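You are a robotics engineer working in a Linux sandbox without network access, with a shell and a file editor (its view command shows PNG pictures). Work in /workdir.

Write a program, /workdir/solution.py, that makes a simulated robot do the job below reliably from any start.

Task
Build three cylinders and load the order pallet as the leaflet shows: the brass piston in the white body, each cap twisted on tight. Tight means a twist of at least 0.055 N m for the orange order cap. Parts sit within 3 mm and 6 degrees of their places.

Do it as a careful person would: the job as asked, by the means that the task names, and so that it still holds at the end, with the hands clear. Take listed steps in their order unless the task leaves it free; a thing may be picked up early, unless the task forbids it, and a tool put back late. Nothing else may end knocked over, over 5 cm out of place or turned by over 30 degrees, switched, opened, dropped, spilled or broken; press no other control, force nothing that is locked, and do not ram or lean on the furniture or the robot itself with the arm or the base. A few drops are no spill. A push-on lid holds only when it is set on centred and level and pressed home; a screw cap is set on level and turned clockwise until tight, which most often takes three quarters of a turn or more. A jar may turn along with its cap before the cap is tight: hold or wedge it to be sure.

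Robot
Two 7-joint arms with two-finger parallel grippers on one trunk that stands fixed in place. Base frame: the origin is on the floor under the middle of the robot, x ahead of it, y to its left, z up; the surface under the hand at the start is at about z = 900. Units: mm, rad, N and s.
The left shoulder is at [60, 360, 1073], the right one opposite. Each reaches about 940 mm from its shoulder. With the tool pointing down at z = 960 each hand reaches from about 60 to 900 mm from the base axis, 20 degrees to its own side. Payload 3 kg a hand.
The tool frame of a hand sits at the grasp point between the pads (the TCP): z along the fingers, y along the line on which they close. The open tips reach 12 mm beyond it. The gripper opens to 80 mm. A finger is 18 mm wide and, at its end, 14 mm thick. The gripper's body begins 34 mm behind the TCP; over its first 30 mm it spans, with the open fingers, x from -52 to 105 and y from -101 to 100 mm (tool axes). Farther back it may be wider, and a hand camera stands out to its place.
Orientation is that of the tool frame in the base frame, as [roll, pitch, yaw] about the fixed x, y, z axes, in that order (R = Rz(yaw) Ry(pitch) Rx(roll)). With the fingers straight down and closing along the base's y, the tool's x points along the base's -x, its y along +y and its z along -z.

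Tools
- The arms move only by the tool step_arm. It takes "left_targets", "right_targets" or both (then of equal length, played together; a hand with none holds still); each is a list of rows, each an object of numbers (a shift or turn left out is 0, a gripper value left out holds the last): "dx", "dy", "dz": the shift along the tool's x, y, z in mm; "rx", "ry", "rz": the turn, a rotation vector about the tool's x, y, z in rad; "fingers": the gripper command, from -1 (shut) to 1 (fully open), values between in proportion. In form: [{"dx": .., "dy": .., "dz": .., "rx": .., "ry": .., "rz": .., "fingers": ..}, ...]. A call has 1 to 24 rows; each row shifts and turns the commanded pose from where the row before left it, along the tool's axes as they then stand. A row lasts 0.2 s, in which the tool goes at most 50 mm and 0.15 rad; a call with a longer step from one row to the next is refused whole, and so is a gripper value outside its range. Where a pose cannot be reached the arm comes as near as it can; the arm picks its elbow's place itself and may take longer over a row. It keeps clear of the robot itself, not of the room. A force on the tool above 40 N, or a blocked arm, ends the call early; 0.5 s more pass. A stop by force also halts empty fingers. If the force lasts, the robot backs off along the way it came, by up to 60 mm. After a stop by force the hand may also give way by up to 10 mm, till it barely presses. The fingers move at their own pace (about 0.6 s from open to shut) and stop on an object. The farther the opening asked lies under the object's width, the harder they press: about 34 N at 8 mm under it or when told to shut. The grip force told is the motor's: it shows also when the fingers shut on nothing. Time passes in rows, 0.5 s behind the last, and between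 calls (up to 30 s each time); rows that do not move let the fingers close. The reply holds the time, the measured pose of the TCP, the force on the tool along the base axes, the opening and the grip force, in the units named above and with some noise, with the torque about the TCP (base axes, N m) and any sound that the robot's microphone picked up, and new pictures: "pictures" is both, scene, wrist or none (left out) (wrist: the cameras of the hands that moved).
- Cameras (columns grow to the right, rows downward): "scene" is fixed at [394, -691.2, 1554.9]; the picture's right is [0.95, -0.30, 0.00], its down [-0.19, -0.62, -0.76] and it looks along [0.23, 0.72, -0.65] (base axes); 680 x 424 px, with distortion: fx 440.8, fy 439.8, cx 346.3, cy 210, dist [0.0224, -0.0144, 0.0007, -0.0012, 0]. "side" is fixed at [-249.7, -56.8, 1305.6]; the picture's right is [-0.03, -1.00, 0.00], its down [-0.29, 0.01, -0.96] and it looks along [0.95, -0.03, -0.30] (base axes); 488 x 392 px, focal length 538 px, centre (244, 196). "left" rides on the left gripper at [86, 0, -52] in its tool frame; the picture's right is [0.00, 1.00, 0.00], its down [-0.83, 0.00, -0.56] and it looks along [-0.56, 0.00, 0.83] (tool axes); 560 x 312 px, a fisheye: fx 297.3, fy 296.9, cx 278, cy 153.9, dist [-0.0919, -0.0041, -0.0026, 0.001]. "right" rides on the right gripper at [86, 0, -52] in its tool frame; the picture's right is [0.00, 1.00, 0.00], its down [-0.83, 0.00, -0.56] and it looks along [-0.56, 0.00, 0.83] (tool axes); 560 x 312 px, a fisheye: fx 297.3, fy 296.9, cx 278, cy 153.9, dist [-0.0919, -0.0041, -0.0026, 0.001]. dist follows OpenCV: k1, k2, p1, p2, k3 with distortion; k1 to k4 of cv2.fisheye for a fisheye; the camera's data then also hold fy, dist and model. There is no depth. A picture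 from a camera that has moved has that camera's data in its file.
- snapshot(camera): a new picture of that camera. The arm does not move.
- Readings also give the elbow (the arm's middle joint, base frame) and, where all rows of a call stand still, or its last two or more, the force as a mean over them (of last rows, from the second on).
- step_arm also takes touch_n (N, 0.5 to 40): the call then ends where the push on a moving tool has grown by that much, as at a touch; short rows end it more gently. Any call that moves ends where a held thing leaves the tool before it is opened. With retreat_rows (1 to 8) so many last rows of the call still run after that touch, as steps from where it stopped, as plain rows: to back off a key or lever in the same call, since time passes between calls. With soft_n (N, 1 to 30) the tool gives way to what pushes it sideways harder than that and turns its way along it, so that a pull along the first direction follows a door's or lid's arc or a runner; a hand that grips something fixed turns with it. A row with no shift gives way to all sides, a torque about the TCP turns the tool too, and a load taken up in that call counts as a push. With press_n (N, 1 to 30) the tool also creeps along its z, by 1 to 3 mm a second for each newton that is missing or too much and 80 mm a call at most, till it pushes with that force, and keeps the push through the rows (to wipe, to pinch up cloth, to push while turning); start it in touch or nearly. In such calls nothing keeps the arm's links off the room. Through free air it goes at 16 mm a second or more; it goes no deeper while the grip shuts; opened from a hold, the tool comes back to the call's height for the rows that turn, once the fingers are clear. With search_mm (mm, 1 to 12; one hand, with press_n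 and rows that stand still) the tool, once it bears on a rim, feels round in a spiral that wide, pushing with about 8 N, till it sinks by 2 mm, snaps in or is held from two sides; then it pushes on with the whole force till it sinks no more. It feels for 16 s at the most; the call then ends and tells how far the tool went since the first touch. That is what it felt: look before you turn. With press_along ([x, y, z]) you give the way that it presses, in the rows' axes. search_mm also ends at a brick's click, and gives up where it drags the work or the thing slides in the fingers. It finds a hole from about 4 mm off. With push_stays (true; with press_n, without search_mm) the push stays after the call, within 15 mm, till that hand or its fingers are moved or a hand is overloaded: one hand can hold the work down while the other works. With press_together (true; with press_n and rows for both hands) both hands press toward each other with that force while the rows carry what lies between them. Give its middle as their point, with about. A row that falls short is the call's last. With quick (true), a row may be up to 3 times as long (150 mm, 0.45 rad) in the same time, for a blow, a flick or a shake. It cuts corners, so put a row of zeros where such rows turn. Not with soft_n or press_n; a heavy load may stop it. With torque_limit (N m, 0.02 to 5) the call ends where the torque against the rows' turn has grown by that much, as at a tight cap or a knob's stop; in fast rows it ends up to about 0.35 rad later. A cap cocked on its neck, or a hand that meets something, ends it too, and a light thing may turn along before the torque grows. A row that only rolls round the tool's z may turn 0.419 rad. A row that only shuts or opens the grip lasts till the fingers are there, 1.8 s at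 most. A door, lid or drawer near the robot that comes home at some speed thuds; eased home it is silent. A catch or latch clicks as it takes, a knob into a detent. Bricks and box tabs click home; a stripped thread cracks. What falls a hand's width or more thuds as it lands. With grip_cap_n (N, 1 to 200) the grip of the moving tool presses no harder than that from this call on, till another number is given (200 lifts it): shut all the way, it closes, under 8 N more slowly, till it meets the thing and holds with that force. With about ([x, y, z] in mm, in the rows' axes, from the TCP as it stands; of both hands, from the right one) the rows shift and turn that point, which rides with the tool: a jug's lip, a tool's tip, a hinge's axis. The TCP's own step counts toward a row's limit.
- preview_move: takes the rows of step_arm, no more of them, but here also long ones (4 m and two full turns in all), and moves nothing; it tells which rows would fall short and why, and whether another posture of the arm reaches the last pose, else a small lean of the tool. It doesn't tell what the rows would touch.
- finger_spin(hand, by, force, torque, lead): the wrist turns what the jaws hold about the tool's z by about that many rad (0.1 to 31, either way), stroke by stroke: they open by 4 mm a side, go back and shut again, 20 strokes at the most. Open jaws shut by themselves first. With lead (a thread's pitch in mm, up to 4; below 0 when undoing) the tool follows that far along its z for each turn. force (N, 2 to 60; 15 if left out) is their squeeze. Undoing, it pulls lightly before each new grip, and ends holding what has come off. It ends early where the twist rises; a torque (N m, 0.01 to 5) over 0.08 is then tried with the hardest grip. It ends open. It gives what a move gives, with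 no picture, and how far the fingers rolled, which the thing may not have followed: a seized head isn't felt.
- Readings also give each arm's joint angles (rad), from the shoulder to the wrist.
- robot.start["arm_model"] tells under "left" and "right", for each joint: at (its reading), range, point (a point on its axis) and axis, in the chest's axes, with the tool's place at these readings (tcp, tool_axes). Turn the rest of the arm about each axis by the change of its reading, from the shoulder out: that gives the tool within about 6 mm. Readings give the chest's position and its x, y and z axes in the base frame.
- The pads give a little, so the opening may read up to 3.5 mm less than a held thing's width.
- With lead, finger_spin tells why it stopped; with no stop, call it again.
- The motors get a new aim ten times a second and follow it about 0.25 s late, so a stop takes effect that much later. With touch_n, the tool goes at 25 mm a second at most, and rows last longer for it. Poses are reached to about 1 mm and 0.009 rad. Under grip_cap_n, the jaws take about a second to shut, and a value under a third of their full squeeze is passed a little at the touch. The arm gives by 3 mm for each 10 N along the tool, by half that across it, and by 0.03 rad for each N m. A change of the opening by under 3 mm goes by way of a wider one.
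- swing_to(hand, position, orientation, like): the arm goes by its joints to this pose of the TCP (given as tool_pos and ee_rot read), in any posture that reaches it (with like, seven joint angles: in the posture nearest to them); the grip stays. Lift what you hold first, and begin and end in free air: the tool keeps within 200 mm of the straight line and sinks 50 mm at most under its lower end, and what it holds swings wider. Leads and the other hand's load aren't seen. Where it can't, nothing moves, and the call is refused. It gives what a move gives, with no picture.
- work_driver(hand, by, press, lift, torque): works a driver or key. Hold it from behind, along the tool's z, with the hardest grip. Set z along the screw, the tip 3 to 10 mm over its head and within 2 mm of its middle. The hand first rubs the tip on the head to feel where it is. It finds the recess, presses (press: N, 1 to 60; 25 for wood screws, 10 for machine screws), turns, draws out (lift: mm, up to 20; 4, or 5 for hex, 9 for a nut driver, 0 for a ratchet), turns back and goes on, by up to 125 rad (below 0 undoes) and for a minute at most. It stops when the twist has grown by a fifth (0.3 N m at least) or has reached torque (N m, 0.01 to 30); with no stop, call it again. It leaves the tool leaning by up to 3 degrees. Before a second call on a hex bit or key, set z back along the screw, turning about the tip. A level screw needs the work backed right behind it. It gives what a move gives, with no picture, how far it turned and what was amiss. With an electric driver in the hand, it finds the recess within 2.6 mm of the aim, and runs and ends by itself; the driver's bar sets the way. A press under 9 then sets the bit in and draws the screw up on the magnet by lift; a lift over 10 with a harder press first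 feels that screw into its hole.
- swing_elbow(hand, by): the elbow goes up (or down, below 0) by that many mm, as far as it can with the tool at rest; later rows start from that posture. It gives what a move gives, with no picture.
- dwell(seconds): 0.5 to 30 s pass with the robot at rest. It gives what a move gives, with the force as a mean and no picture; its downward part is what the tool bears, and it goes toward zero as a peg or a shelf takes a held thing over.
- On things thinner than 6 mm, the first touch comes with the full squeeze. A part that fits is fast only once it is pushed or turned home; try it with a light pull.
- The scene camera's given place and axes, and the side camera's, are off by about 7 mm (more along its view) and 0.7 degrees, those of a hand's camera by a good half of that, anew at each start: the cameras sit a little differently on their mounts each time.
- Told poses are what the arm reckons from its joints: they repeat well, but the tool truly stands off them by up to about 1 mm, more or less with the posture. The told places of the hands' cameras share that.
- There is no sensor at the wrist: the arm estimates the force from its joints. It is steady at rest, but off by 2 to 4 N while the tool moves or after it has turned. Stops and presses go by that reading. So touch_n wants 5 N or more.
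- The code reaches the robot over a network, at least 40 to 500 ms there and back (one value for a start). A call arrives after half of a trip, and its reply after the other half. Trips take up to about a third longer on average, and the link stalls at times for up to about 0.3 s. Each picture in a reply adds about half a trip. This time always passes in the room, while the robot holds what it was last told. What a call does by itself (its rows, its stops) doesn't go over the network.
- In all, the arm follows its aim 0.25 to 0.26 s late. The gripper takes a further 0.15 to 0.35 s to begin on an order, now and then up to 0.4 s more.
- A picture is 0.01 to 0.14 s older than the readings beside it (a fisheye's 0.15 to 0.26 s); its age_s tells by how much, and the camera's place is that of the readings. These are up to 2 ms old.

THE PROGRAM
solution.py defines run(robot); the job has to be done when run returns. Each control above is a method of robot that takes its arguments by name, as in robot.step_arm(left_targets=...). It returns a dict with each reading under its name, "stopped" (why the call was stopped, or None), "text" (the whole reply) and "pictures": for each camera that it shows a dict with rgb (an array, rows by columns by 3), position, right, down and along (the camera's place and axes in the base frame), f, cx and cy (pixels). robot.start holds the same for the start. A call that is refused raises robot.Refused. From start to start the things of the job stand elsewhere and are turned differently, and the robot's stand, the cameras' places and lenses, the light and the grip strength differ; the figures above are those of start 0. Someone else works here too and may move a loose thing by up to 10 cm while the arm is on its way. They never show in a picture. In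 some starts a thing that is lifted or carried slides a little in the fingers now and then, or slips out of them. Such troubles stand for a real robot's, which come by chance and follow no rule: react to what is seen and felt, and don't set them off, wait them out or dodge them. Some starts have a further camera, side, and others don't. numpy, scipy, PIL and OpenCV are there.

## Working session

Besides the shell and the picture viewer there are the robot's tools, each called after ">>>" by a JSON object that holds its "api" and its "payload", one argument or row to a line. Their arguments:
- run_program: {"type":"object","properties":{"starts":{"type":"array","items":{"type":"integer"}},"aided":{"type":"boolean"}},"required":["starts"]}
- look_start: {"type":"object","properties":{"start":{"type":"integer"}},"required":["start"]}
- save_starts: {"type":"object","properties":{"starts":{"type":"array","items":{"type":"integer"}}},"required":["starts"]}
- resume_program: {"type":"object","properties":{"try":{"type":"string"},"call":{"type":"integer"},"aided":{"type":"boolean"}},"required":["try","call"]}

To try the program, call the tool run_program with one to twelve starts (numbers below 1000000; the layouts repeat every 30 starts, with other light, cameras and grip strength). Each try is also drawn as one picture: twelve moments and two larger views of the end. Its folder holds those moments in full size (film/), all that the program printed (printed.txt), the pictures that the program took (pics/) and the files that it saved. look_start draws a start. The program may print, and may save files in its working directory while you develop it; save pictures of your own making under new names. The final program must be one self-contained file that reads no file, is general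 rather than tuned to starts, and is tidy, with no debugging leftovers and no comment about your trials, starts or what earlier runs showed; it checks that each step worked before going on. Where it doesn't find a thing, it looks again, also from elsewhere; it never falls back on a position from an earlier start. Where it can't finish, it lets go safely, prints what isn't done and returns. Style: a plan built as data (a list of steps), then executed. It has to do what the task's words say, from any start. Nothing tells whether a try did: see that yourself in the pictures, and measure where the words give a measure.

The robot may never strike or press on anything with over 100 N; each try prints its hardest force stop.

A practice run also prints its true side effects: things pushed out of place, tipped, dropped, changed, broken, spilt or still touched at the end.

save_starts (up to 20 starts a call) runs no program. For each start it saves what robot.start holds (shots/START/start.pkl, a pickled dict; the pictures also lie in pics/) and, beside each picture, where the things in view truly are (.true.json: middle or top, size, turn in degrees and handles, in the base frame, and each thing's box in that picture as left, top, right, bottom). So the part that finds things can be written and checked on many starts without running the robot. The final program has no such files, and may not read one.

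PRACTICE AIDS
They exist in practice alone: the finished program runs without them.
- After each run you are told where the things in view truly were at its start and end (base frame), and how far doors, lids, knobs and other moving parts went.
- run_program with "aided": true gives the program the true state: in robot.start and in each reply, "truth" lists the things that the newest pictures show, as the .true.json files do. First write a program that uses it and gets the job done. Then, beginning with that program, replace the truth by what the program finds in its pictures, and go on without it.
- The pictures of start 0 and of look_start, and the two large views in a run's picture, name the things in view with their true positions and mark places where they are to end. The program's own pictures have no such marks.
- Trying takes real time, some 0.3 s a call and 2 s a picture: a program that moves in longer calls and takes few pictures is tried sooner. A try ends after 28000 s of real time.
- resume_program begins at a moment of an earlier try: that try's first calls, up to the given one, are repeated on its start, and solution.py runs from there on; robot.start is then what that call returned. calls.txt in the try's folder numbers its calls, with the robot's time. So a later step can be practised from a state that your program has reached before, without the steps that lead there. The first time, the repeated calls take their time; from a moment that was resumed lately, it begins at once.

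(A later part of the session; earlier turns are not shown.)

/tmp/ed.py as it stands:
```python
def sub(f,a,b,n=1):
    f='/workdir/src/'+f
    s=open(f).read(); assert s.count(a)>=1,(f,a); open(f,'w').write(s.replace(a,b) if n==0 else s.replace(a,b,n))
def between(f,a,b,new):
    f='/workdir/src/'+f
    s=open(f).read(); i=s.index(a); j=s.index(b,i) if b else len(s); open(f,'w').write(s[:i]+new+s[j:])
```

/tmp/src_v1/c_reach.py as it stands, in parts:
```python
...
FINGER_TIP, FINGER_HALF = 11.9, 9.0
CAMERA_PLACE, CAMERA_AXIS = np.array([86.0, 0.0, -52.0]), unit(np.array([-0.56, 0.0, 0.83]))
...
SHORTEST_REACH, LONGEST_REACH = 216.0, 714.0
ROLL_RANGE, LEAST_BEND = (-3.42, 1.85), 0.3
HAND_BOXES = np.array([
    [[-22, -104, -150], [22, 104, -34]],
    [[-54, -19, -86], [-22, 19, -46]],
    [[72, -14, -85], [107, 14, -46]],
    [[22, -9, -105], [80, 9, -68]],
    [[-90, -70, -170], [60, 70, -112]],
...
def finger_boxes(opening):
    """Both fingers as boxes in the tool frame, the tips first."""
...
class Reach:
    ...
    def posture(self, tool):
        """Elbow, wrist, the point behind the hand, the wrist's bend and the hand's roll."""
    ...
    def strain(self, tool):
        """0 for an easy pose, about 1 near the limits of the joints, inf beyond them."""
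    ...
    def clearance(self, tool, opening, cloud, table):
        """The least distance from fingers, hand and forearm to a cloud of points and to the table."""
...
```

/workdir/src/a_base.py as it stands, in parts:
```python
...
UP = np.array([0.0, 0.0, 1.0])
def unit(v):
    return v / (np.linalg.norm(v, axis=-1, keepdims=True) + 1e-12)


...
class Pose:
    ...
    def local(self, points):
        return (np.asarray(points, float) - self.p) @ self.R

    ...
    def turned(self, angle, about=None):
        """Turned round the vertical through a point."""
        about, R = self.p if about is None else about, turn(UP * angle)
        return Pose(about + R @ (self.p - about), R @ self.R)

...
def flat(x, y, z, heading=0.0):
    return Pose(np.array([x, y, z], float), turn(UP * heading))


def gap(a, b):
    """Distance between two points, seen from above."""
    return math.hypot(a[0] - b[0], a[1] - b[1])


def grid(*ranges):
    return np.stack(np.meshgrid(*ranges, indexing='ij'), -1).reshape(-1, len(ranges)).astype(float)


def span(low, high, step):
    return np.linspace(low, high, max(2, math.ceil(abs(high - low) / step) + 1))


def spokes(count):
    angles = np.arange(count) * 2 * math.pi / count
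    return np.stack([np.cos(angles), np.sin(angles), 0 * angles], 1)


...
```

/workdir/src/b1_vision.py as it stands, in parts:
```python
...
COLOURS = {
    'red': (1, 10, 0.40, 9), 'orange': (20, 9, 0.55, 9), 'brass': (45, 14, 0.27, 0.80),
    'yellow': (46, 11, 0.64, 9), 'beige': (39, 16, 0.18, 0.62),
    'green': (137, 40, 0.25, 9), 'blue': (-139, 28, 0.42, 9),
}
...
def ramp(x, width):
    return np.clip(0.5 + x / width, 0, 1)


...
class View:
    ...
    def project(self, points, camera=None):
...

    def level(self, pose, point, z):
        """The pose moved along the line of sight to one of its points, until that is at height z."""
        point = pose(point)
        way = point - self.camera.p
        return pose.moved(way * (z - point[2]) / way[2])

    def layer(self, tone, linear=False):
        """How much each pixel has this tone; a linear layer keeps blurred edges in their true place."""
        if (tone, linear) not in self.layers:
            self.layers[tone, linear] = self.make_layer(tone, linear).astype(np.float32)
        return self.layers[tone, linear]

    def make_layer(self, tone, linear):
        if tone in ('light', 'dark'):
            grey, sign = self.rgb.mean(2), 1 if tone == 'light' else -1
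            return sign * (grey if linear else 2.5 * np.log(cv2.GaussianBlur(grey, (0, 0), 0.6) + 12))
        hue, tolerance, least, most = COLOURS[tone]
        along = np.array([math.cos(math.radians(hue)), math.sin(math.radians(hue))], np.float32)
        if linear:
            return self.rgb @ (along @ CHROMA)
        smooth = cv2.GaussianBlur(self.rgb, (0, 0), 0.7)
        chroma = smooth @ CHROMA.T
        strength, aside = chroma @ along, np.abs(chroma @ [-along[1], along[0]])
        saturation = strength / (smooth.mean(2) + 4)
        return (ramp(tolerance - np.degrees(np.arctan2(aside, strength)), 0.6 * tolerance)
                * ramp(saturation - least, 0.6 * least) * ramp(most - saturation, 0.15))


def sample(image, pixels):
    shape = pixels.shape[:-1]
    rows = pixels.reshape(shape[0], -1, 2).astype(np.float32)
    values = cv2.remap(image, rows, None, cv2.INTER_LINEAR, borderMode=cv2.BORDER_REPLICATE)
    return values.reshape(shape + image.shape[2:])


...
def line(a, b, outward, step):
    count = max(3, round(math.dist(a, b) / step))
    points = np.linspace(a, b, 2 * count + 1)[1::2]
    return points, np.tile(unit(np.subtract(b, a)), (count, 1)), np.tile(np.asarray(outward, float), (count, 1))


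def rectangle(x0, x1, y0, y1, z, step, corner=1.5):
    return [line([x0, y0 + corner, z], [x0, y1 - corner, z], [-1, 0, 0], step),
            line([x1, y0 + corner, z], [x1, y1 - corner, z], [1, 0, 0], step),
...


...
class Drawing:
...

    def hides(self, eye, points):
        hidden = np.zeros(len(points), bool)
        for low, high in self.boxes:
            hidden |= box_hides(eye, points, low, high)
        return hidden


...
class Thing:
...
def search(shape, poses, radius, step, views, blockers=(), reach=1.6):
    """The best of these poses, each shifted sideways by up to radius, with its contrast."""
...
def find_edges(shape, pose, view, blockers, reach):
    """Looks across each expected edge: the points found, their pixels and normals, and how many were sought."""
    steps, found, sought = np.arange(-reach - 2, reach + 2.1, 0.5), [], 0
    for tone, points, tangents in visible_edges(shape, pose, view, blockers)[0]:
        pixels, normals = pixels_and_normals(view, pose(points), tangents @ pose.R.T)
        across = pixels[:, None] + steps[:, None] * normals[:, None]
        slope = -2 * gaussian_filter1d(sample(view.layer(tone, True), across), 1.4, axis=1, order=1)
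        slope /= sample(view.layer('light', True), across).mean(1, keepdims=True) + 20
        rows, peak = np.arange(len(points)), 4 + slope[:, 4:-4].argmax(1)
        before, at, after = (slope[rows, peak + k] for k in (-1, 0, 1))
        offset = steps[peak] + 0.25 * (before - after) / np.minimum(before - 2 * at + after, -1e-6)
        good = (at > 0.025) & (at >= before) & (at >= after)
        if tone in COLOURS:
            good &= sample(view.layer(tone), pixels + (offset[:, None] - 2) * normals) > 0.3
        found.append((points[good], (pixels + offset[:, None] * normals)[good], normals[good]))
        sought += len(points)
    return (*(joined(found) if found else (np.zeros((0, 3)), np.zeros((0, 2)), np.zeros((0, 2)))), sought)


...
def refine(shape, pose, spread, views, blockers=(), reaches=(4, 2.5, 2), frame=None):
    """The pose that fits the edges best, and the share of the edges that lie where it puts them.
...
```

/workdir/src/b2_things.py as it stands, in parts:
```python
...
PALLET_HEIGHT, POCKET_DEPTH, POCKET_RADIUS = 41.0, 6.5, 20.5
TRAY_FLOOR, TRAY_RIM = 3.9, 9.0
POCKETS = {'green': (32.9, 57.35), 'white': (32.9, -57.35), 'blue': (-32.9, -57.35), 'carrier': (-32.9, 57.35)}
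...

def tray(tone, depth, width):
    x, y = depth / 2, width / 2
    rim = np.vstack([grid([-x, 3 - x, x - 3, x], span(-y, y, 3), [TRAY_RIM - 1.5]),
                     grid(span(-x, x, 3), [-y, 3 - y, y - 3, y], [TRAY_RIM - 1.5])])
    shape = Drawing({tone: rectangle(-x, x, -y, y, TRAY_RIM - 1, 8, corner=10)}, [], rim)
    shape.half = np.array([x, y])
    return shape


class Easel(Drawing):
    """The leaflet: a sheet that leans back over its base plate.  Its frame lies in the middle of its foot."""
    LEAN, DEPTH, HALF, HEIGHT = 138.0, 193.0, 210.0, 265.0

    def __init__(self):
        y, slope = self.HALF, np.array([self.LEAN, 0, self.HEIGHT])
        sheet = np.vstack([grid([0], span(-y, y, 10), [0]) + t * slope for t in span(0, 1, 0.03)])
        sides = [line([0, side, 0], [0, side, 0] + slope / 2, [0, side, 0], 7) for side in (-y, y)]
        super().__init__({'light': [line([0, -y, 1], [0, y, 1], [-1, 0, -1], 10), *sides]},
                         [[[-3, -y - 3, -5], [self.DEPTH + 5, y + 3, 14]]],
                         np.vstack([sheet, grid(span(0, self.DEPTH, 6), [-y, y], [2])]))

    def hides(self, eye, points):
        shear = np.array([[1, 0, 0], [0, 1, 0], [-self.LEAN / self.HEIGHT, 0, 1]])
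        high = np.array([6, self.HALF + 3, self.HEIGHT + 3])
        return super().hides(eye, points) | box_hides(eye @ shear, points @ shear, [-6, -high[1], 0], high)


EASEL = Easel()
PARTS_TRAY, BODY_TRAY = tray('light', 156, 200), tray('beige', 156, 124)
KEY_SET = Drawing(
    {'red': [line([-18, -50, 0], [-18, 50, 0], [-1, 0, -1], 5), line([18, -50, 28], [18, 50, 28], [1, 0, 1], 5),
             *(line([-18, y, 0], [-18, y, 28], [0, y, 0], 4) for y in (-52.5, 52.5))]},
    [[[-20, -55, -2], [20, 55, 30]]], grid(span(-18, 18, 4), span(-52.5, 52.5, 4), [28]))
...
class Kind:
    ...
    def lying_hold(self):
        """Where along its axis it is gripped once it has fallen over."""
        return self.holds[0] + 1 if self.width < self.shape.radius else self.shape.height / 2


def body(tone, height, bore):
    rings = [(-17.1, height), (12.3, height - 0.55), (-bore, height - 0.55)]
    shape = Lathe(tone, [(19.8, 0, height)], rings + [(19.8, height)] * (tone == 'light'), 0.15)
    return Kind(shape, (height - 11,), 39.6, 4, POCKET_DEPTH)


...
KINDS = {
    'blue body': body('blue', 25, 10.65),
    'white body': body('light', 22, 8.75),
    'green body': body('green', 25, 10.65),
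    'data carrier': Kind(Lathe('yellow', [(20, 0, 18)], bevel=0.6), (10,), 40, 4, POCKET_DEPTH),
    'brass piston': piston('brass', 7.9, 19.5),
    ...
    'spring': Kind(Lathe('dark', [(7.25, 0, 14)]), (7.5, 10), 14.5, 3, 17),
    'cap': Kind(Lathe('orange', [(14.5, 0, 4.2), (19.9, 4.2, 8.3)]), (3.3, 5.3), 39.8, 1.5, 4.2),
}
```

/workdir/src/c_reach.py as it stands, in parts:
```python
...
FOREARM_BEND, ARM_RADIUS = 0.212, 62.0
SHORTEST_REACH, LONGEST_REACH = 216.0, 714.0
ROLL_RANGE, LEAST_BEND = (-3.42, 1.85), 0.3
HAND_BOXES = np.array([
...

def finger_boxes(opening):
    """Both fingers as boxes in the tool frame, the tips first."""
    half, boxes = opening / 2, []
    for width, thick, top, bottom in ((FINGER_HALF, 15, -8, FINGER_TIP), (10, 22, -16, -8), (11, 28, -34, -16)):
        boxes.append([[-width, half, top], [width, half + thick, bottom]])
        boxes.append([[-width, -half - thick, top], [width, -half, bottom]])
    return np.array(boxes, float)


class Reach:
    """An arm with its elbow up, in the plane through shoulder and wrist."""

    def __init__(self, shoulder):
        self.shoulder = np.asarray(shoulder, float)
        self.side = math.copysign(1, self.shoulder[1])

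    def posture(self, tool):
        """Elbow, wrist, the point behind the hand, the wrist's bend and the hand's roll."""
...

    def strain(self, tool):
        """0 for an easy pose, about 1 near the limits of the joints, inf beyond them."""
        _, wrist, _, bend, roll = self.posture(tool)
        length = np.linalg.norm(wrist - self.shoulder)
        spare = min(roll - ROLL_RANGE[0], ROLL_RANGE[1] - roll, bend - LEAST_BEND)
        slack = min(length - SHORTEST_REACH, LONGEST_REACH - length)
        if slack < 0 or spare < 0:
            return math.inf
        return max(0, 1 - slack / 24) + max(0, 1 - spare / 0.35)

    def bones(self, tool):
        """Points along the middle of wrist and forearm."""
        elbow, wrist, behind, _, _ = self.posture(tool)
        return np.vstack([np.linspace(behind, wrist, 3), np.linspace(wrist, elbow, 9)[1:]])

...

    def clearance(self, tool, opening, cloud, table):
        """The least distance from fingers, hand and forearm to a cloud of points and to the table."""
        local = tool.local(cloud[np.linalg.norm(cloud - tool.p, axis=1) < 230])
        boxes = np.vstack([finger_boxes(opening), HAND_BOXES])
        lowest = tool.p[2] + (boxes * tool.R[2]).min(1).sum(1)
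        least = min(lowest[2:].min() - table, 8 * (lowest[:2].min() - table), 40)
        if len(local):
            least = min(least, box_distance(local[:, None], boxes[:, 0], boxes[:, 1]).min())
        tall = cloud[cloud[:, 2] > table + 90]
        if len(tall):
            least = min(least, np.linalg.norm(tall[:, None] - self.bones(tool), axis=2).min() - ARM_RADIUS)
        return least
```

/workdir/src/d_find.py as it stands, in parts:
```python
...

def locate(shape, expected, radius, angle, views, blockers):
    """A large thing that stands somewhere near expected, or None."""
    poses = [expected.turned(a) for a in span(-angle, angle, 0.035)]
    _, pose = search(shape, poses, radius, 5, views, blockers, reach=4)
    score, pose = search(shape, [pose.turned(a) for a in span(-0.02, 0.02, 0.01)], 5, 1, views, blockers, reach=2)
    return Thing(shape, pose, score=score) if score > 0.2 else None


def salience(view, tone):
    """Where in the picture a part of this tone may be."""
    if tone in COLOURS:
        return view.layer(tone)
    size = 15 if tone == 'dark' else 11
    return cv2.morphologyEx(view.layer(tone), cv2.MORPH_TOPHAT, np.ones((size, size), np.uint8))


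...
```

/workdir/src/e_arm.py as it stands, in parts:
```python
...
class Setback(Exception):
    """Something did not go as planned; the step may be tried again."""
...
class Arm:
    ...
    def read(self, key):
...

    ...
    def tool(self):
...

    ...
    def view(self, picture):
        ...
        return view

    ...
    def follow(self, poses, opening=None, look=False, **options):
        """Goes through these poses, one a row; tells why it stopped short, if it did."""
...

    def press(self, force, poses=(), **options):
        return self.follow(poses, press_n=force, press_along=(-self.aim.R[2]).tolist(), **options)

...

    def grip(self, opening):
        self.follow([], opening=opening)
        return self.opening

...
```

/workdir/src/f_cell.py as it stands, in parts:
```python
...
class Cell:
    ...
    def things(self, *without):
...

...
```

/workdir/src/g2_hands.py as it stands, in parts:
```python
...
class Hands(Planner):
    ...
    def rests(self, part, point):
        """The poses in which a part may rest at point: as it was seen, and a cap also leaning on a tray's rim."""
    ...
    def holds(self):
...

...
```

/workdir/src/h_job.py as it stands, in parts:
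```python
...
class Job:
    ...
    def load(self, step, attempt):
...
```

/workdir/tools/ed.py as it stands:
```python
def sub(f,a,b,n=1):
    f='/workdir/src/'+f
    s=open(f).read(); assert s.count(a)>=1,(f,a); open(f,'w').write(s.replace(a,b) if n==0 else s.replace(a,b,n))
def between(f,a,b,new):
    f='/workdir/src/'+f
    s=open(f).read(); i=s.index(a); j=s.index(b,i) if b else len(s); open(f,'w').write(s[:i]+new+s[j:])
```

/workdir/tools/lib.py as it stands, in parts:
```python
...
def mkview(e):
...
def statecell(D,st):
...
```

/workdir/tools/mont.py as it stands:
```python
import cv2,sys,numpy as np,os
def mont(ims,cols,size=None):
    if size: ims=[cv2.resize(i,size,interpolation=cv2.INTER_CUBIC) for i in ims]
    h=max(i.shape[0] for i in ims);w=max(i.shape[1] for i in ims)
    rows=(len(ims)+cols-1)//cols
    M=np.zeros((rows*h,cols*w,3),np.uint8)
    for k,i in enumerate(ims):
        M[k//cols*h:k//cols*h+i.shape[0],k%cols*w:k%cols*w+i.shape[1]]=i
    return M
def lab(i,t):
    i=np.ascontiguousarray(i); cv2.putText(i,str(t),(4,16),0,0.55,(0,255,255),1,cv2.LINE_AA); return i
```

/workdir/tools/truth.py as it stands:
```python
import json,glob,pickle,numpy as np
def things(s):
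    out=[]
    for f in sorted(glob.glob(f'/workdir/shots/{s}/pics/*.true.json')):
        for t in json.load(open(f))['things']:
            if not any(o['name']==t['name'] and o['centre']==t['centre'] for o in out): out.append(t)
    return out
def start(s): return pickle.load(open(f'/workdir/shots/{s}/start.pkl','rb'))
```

```bash
cd /workdir; cp -r src /tmp/src_018
python3 - <<'E'
exec(open('/workdir/tools/ed.py').read())
# ---- vision
sub('b1_vision.py',"""        if tone in ('light', 'dark'):
            grey, sign = self.rgb.mean(2), 1 if tone == 'light' else -1
""","""        if tone not in COLOURS:
            grey, sign = self.rgb.mean(2), -1 if tone == 'dark' else 1
""")
sub('b1_vision.py',"""        slope /= sample(view.layer('light', True), across).mean(1, keepdims=True) + 20
""","""        slope /= sample(view.layer('light', True), across).mean(1, keepdims=True) + 20
        if tone == 'white':  # its shaded side may be darker than what lies behind it
            slope = np.abs(slope)
""")
sub('b1_vision.py',"""    def level(self, pose, point, z):""","""    def at(self, image, points):
        \"\"\"What an image of this view holds at these points of the room.\"\"\"
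        return sample(image, self.project(points)[None])[0]

    def level(self, pose, point, z):""")
open('/workdir/src/b1_vision.py','a').write('''

def track(shape, pose, spread, others, radius, view, blockers=(), frame=None):
    """Refines a pose; if it fits badly, also the best of some other poses, each shifted by up to radius."""
    fits = [refine(shape, pose, spread, [view], blockers, (6, 3, 2), frame)]
    if fits[0][1] < 0.7:
        _, pose = search(shape, others, radius, 1, [view], blockers, 2.5)
        fits.append(refine(shape, pose, spread, [view], blockers, (4, 3, 2), frame))
    return fits[-1] if fits[-1][1] > fits[0][1] + 0.08 else fits[0]
''')
# ---- things
between('b2_things.py','def tray(','class Easel','''class Tray(Drawing):
    def __init__(self, tone, depth, width):
        x, y = self.half = np.array([depth, width]) / 2
        rim = np.vstack([grid([-x, 3 - x, x - 3, x], span(-y, y, 3), [TRAY_RIM]),
                         grid(span(-x, x, 3), [-y, 3 - y, y - 3, y], [TRAY_RIM])])
        super().__init__({tone: rectangle(-x, x, -y, y, TRAY_RIM, 6, corner=10)}, [], rim)


''')
sub('b2_things.py','TRAY_FLOOR, TRAY_RIM = 3.9, 9.0','TRAY_FLOOR, TRAY_RIM = 3.9, 8.5')
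sub('b2_things.py',"tray('light', 156, 200), tray('beige', 156, 124)","Tray('light', 156, 200), Tray('beige', 156, 124)")
between('b2_things.py','class Easel','    def hides','''class Easel(Drawing):
    """The leaflet on its stand, taken as a solid wedge.  Its frame lies in the middle of the sheet's foot."""
    LEAN, DEPTH, HALF, HEIGHT = 138.0, 193.0, 210.0, 265.0

    def __init__(self):
        y, slope = self.HALF, np.array([self.LEAN, 0, self.HEIGHT])
        rows = [np.vstack([grid([0], span(-y, y, 10), [0]), grid(span(0, (1 - t) * self.DEPTH, 9), [-y, y], [0])])
                + t * slope for t in span(0, 1, 0.03)]
        sides = [line([0, side, 0], [0, side, 0] + slope / 2, [0, side, 0], 7) for side in (-y, y)]
        super().__init__({'light': [line([0, -y, 1], [0, y, 1], [-1, 0, -1], 10), *sides]},
                         [[[-3, -y - 3, -5], [self.DEPTH + 5, y + 3, 14]]], np.vstack(rows))

''')
sub('b2_things.py',"(tone == 'light')","(tone == 'white')")
sub('b2_things.py',"body('light', 22","body('white', 22")
sub('b2_things.py',"(3.3, 5.3), 39.8","(5.2, 6.1), 39.8")
sub('b2_things.py','''        return self.holds[0] + 1 if self.width < self.shape.radius else self.shape.height / 2
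''','''        return self.holds[0] + 1 if self.width < self.shape.radius else self.shape.height / 2

    def fits(self, opening):
        """Whether the shut fingers stand as they do on this part; their pads give a little."""
        return self.width - 3.5 < opening < self.width + 0.7
''')
# ---- reach
sub('c_reach.py',"SHORTEST_REACH, LONGEST_REACH = 216.0, 714.0\n","SHORTEST_REACH, LONGEST_REACH = 190.0, 714.0\nWRIST_ROOM, CAMERA_ROOM = 212.0, 135.0  # from the other shoulder\n")
between('c_reach.py','def finger_boxes','class Reach','''def finger_boxes(opening, sweep=0.0):
    """Both fingers as boxes in the tool frame, the tips first, with the way that each sweeps as it shuts."""
    half, boxes = opening / 2, []
    for width, thick, top, bottom in ((FINGER_HALF, 15, -8, FINGER_TIP), (10, 22, -16, -8), (11, 28, -34, -16)):
        boxes.append([[-width, half - sweep, top], [width, half + thick, bottom]])
        boxes.append([[-width, -half - thick, top], [width, sweep - half, bottom]])
    return np.array(boxes, float)


''')
sub('c_reach.py',"""        self.side = math.copysign(1, self.shoulder[1])
""","""        self.side = math.copysign(1, self.shoulder[1])
        self.snags = []  # poses that have led to trouble
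""")
between('c_reach.py','    def strain','    def bones','''    def strain(self, tool):
        """0 for an easy pose, about 1 near the arm's limits, more where it has had trouble, inf beyond its limits."""
        _, wrist, behind, bend, roll = self.posture(tool)
        length, other = math.dist(wrist, self.shoulder), self.shoulder * [1, -1, 1]
        spare = min(roll - ROLL_RANGE[0], ROLL_RANGE[1] - roll, bend - LEAST_BEND)
        slack = min(length - SHORTEST_REACH, LONGEST_REACH - length, math.dist(wrist, other) - WRIST_ROOM,
                    math.dist(behind, other) - WRIST_ROOM, math.dist(tool(CAMERA_PLACE), other) - CAMERA_ROOM)
        if slack < 0 or spare < 0:
            return math.inf
        snags = sum(gap(snag.p, tool.p) < 20 and np.linalg.norm(snag.R - tool.R) < 0.5 for snag in self.snags)
        return max(0, 1 - slack / 24) + max(0, 1 - spare / 0.35) + 3 * snags

''')
sub('c_reach.py',"def clearance(self, tool, opening, cloud, table):","def clearance(self, tool, opening, cloud, table, sweep=0.0):")
sub('c_reach.py',"np.vstack([finger_boxes(opening), HAND_BOXES])","np.vstack([finger_boxes(opening, sweep), HAND_BOXES])")
# ---- find
between('d_find.py','def locate','def salience','''def locate(shape, expected, views, blockers):
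    """A large thing that stands near expected, sought first close by and then farther round, or None."""
    for radius, angle, least in ((6, 0.03, 0.6), (57, 0.12, 0.3)):
        _, pose = search(shape, [expected.turned(a) for a in span(-angle, angle, 0.03)], radius, 3, views, blockers, 2.5)
        _, pose = search(shape, [pose.turned(a) for a in span(-0.02, 0.02, 0.01)], 4, 1, views, blockers)
        pose, share = refine(shape, pose, [2, 2, 0, 0, 0, 0.02], views, blockers, (2.5, 2))
        if share > least:
            return Thing(shape, pose, score=share)
    return None


''')
open('/workdir/src/d_find.py','a').write('''

def coil_evidence(body, view):
    """How surely a view shows a spring in a body's bore, from 0 to 1.

    Its top coil greys a coloured bore and darkens the far wall of a white one.
    """
    out, mouth = spokes(36), body.pose(UP * body.shape.height)
    coil = view.at(view.rgb, body.pose(UP * 21) + 6.4 * out)
    if body.shape.tone in COLOURS:
        return ramp(0.59 - np.ptp(coil, axis=1).mean() / coil.max(1).mean(), 0.3)
    far = out @ unit((mouth - view.camera.p) * [1, 1, 0])
    return ramp(0.195 - coil[(far > 0) & (far < 0.85)].mean() / np.median(view.at(view.rgb, mouth + 11 * out)), 0.15)
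''')
# ---- arm
between('e_arm.py','    def press(','    def grip(','''    def press(self, force, poses=None, **options):
        """Bears down with this force, standing still or going through poses."""
        poses = [self.aim] * 5 if poses is None else poses
        return self.follow(poses, press_n=force, press_along=(-self.aim.R[2]).tolist(), **options)

    def twist(self, angle, force):
        """Bears down and turns clockwise round the finger tips; returns the twist that this took, in N m.

        The torque reading has a large offset, so the twist is told by how far it falls once the hand rests.
        """
        about = self.aim([0, 0, FINGER_TIP])
        stopped = self.press(force, [self.aim.turned(-a, about) for a in span(0, angle, 0.11)[1:]])
        if stopped:
            raise Setback(stopped)
        turning = self.read('ft_torque')[2]
        self.reply = self.robot.dwell(seconds=1.5)
        return turning - self.read('ft_torque')[2]

''')
E
python3 - <<'E'
exec(open('/workdir/tools/lib.py').read())
S=pickle.load(open('/tmp/sp.pkl','rb')); R={}
for r,i,k,has,e,p,n in S:
    R.setdefault((k,has),[]).append(coil_evidence(Thing(KINDS[n].shape,Pose(p)),mkview(e)))
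for k in sorted(R): print(k,np.array(R[k]))
for s in (2,7,8,15,16,19,26,27):
    D=pickle.load(open(f'runs/018_start{s}/log.pkl','rb')); st=D['state'][0]; c=statecell(D,st)
    V=[mkview(e) for e in D['views'][:st['v']] if 'scan' in e['tag']]; t0=time.time(); out=[]
    T={t['name']:t for t in things(s)}
    for sh,x,y in ((EASEL,140,35),(PARTS_TRAY,10,-206),(BODY_TRAY,10,168),(KEY_SET,117,54)):
        t=locate(sh,c.site@flat(x,y,0),V,[c.pallet]); out.append(t and '%s %.1f %.2f'%(c.site.local(t.pose.p)[:2].round(),math.degrees(t.pose.heading-c.site.heading),t.score))
    print(s,out,'order leaflet' in T and (c.site.local(T['order leaflet']['centre'])[:2]-[96.5,0]).round(),'%.1fs'%(time.time()-t0))
E
```

```text
('blue', False) [0.   0.   0.26 0.29 0.   0.05 0.23 0.  ]
('blue', True) [0.93 0.81 1.   0.94 1.   0.61 0.82 0.95]
('green', False) [0.26 0.3  0.13 0.2  0.4  0.21 0.22 0.11]
('green', True) [1.   1.   0.99 1.   1.   1.  ]
('white', False) [0.21 0.05 0.4  0.   0.   0.39 0.49 0.09]
('white', True) [1.   0.73 0.58 0.53 0.52 0.7  0.61 0.32]
2 ['[139.  34.] 0.1 0.67', '[  10. -207.] -0.1 0.85', '[ 10. 168.] -0.4 0.66', '[118.  54.] 1.2 0.61'] False 0.5s
7 ['[146.  37.] -0.9 0.72', '[  10. -207.] 0.1 0.80', '[  9. 168.] -0.3 0.69', '[117.  53.] 0.5 0.75'] [142.  35.] 0.4s
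8 ['[141.  34.] 0.0 0.49', '[  12. -208.] 0.4 0.85', '[ 10. 167.] 0.1 0.68', '[119.  53.] -1.0 0.73'] False 1.4s
15 ['[140.  34.] -0.3 0.62', '[  10. -207.] 0.0 0.80', '[ 10. 168.] -0.1 0.82', '[118.  55.] -0.4 0.63'] [136.  33.] 0.5s
16 ['[147.  24.] 0.6 0.65', '[   9. -207.] -0.2 0.86', '[ 11. 168.] -0.4 0.70', '[118.  54.] 0.7 0.69'] False 0.5s
19 ['[149.  43.] -1.8 0.52', '[   8. -207.] 0.0 0.57', '[ 10. 168.] -0.3 0.64', '[118.  52.] -1.8 0.53'] [146.  43.] 3.0s
26 ['[140.  34.] -0.2 0.54', '[  10. -206.] -0.1 0.86', '[ 10. 169.] 0.1 0.71', '[118.  55.] -0.1 0.67'] [137.  32.] 1.6s
27 ['[145.  11.] 0.4 0.76', '[  10. -207.] 0.2 0.84', '[ 10. 168.] 0.0 0.78', '[118.  53.] 0.2 0.73'] False 1.0s
```

```bash
cd /workdir; python3 - <<'E'
exec(open('/workdir/tools/lib.py').read())
S=pickle.load(open('/tmp/sp.pkl','rb')); R={}
for r,i,k,has,e,p,n in S:
    if k!='white': continue
    v=mkview(e); out=spokes(36); mouth=p+UP*22; far=out@unit((mouth-v.camera.p)*[1,1,0]); top=p+UP*21
    rim=np.median(v.at(v.rgb,mouth+11*out)); G=v.layer('light',True); B=v.layer('brass',True); rod=v.at(B,top+UP*2.5+out*1.5).mean()
    f=[v.at(G,top+rad*out)[(far>0)&(far<.85)].mean()/rim for rad in (5.6,6.0)]
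    f+=[v.at(G,top+5.8*out).mean()/rim, v.at(B,top+5.8*out)[far<-.93].mean()/rod, v.at(B,top+6.2*out)[far<-.93].mean()/rod,math.degrees(math.atan2(gap(mouth,v.camera.p),v.camera.p[2]-mouth[2]))]
    R.setdefault(has,[]).append(f)
for k in R: print(k); print(np.array(R[k]).T)
E
```

```text
False
[[ 0.22  0.26  0.22  0.31  0.26  0.2   0.18  0.25]
 [ 0.23  0.26  0.21  0.31  0.26  0.2   0.19  0.24]
 [ 0.22  0.26  0.22  0.29  0.25  0.22  0.2   0.22]
 [ 0.41  0.39  0.4   0.39  0.43  0.4   0.42  0.42]
 [ 0.4   0.37  0.38  0.37  0.39  0.38  0.41  0.41]
 [34.86 37.21 35.24 35.98 40.04 36.25 34.49 36.48]]
True
[[ 0.05  0.16  0.16  0.18  0.15  0.12  0.12  0.14]
 [ 0.08  0.15  0.15  0.17  0.16  0.12  0.15  0.17]
 [ 0.09  0.17  0.16  0.16  0.15  0.15  0.14  0.13]
 [ 0.08  0.2   0.23  0.33  0.32  0.19  0.27  0.22]
 [ 0.05  0.16  0.16  0.29  0.3   0.14  0.24  0.21]
 [17.31 37.95 37.06 37.76 38.94 36.98 36.9  23.84]]
```

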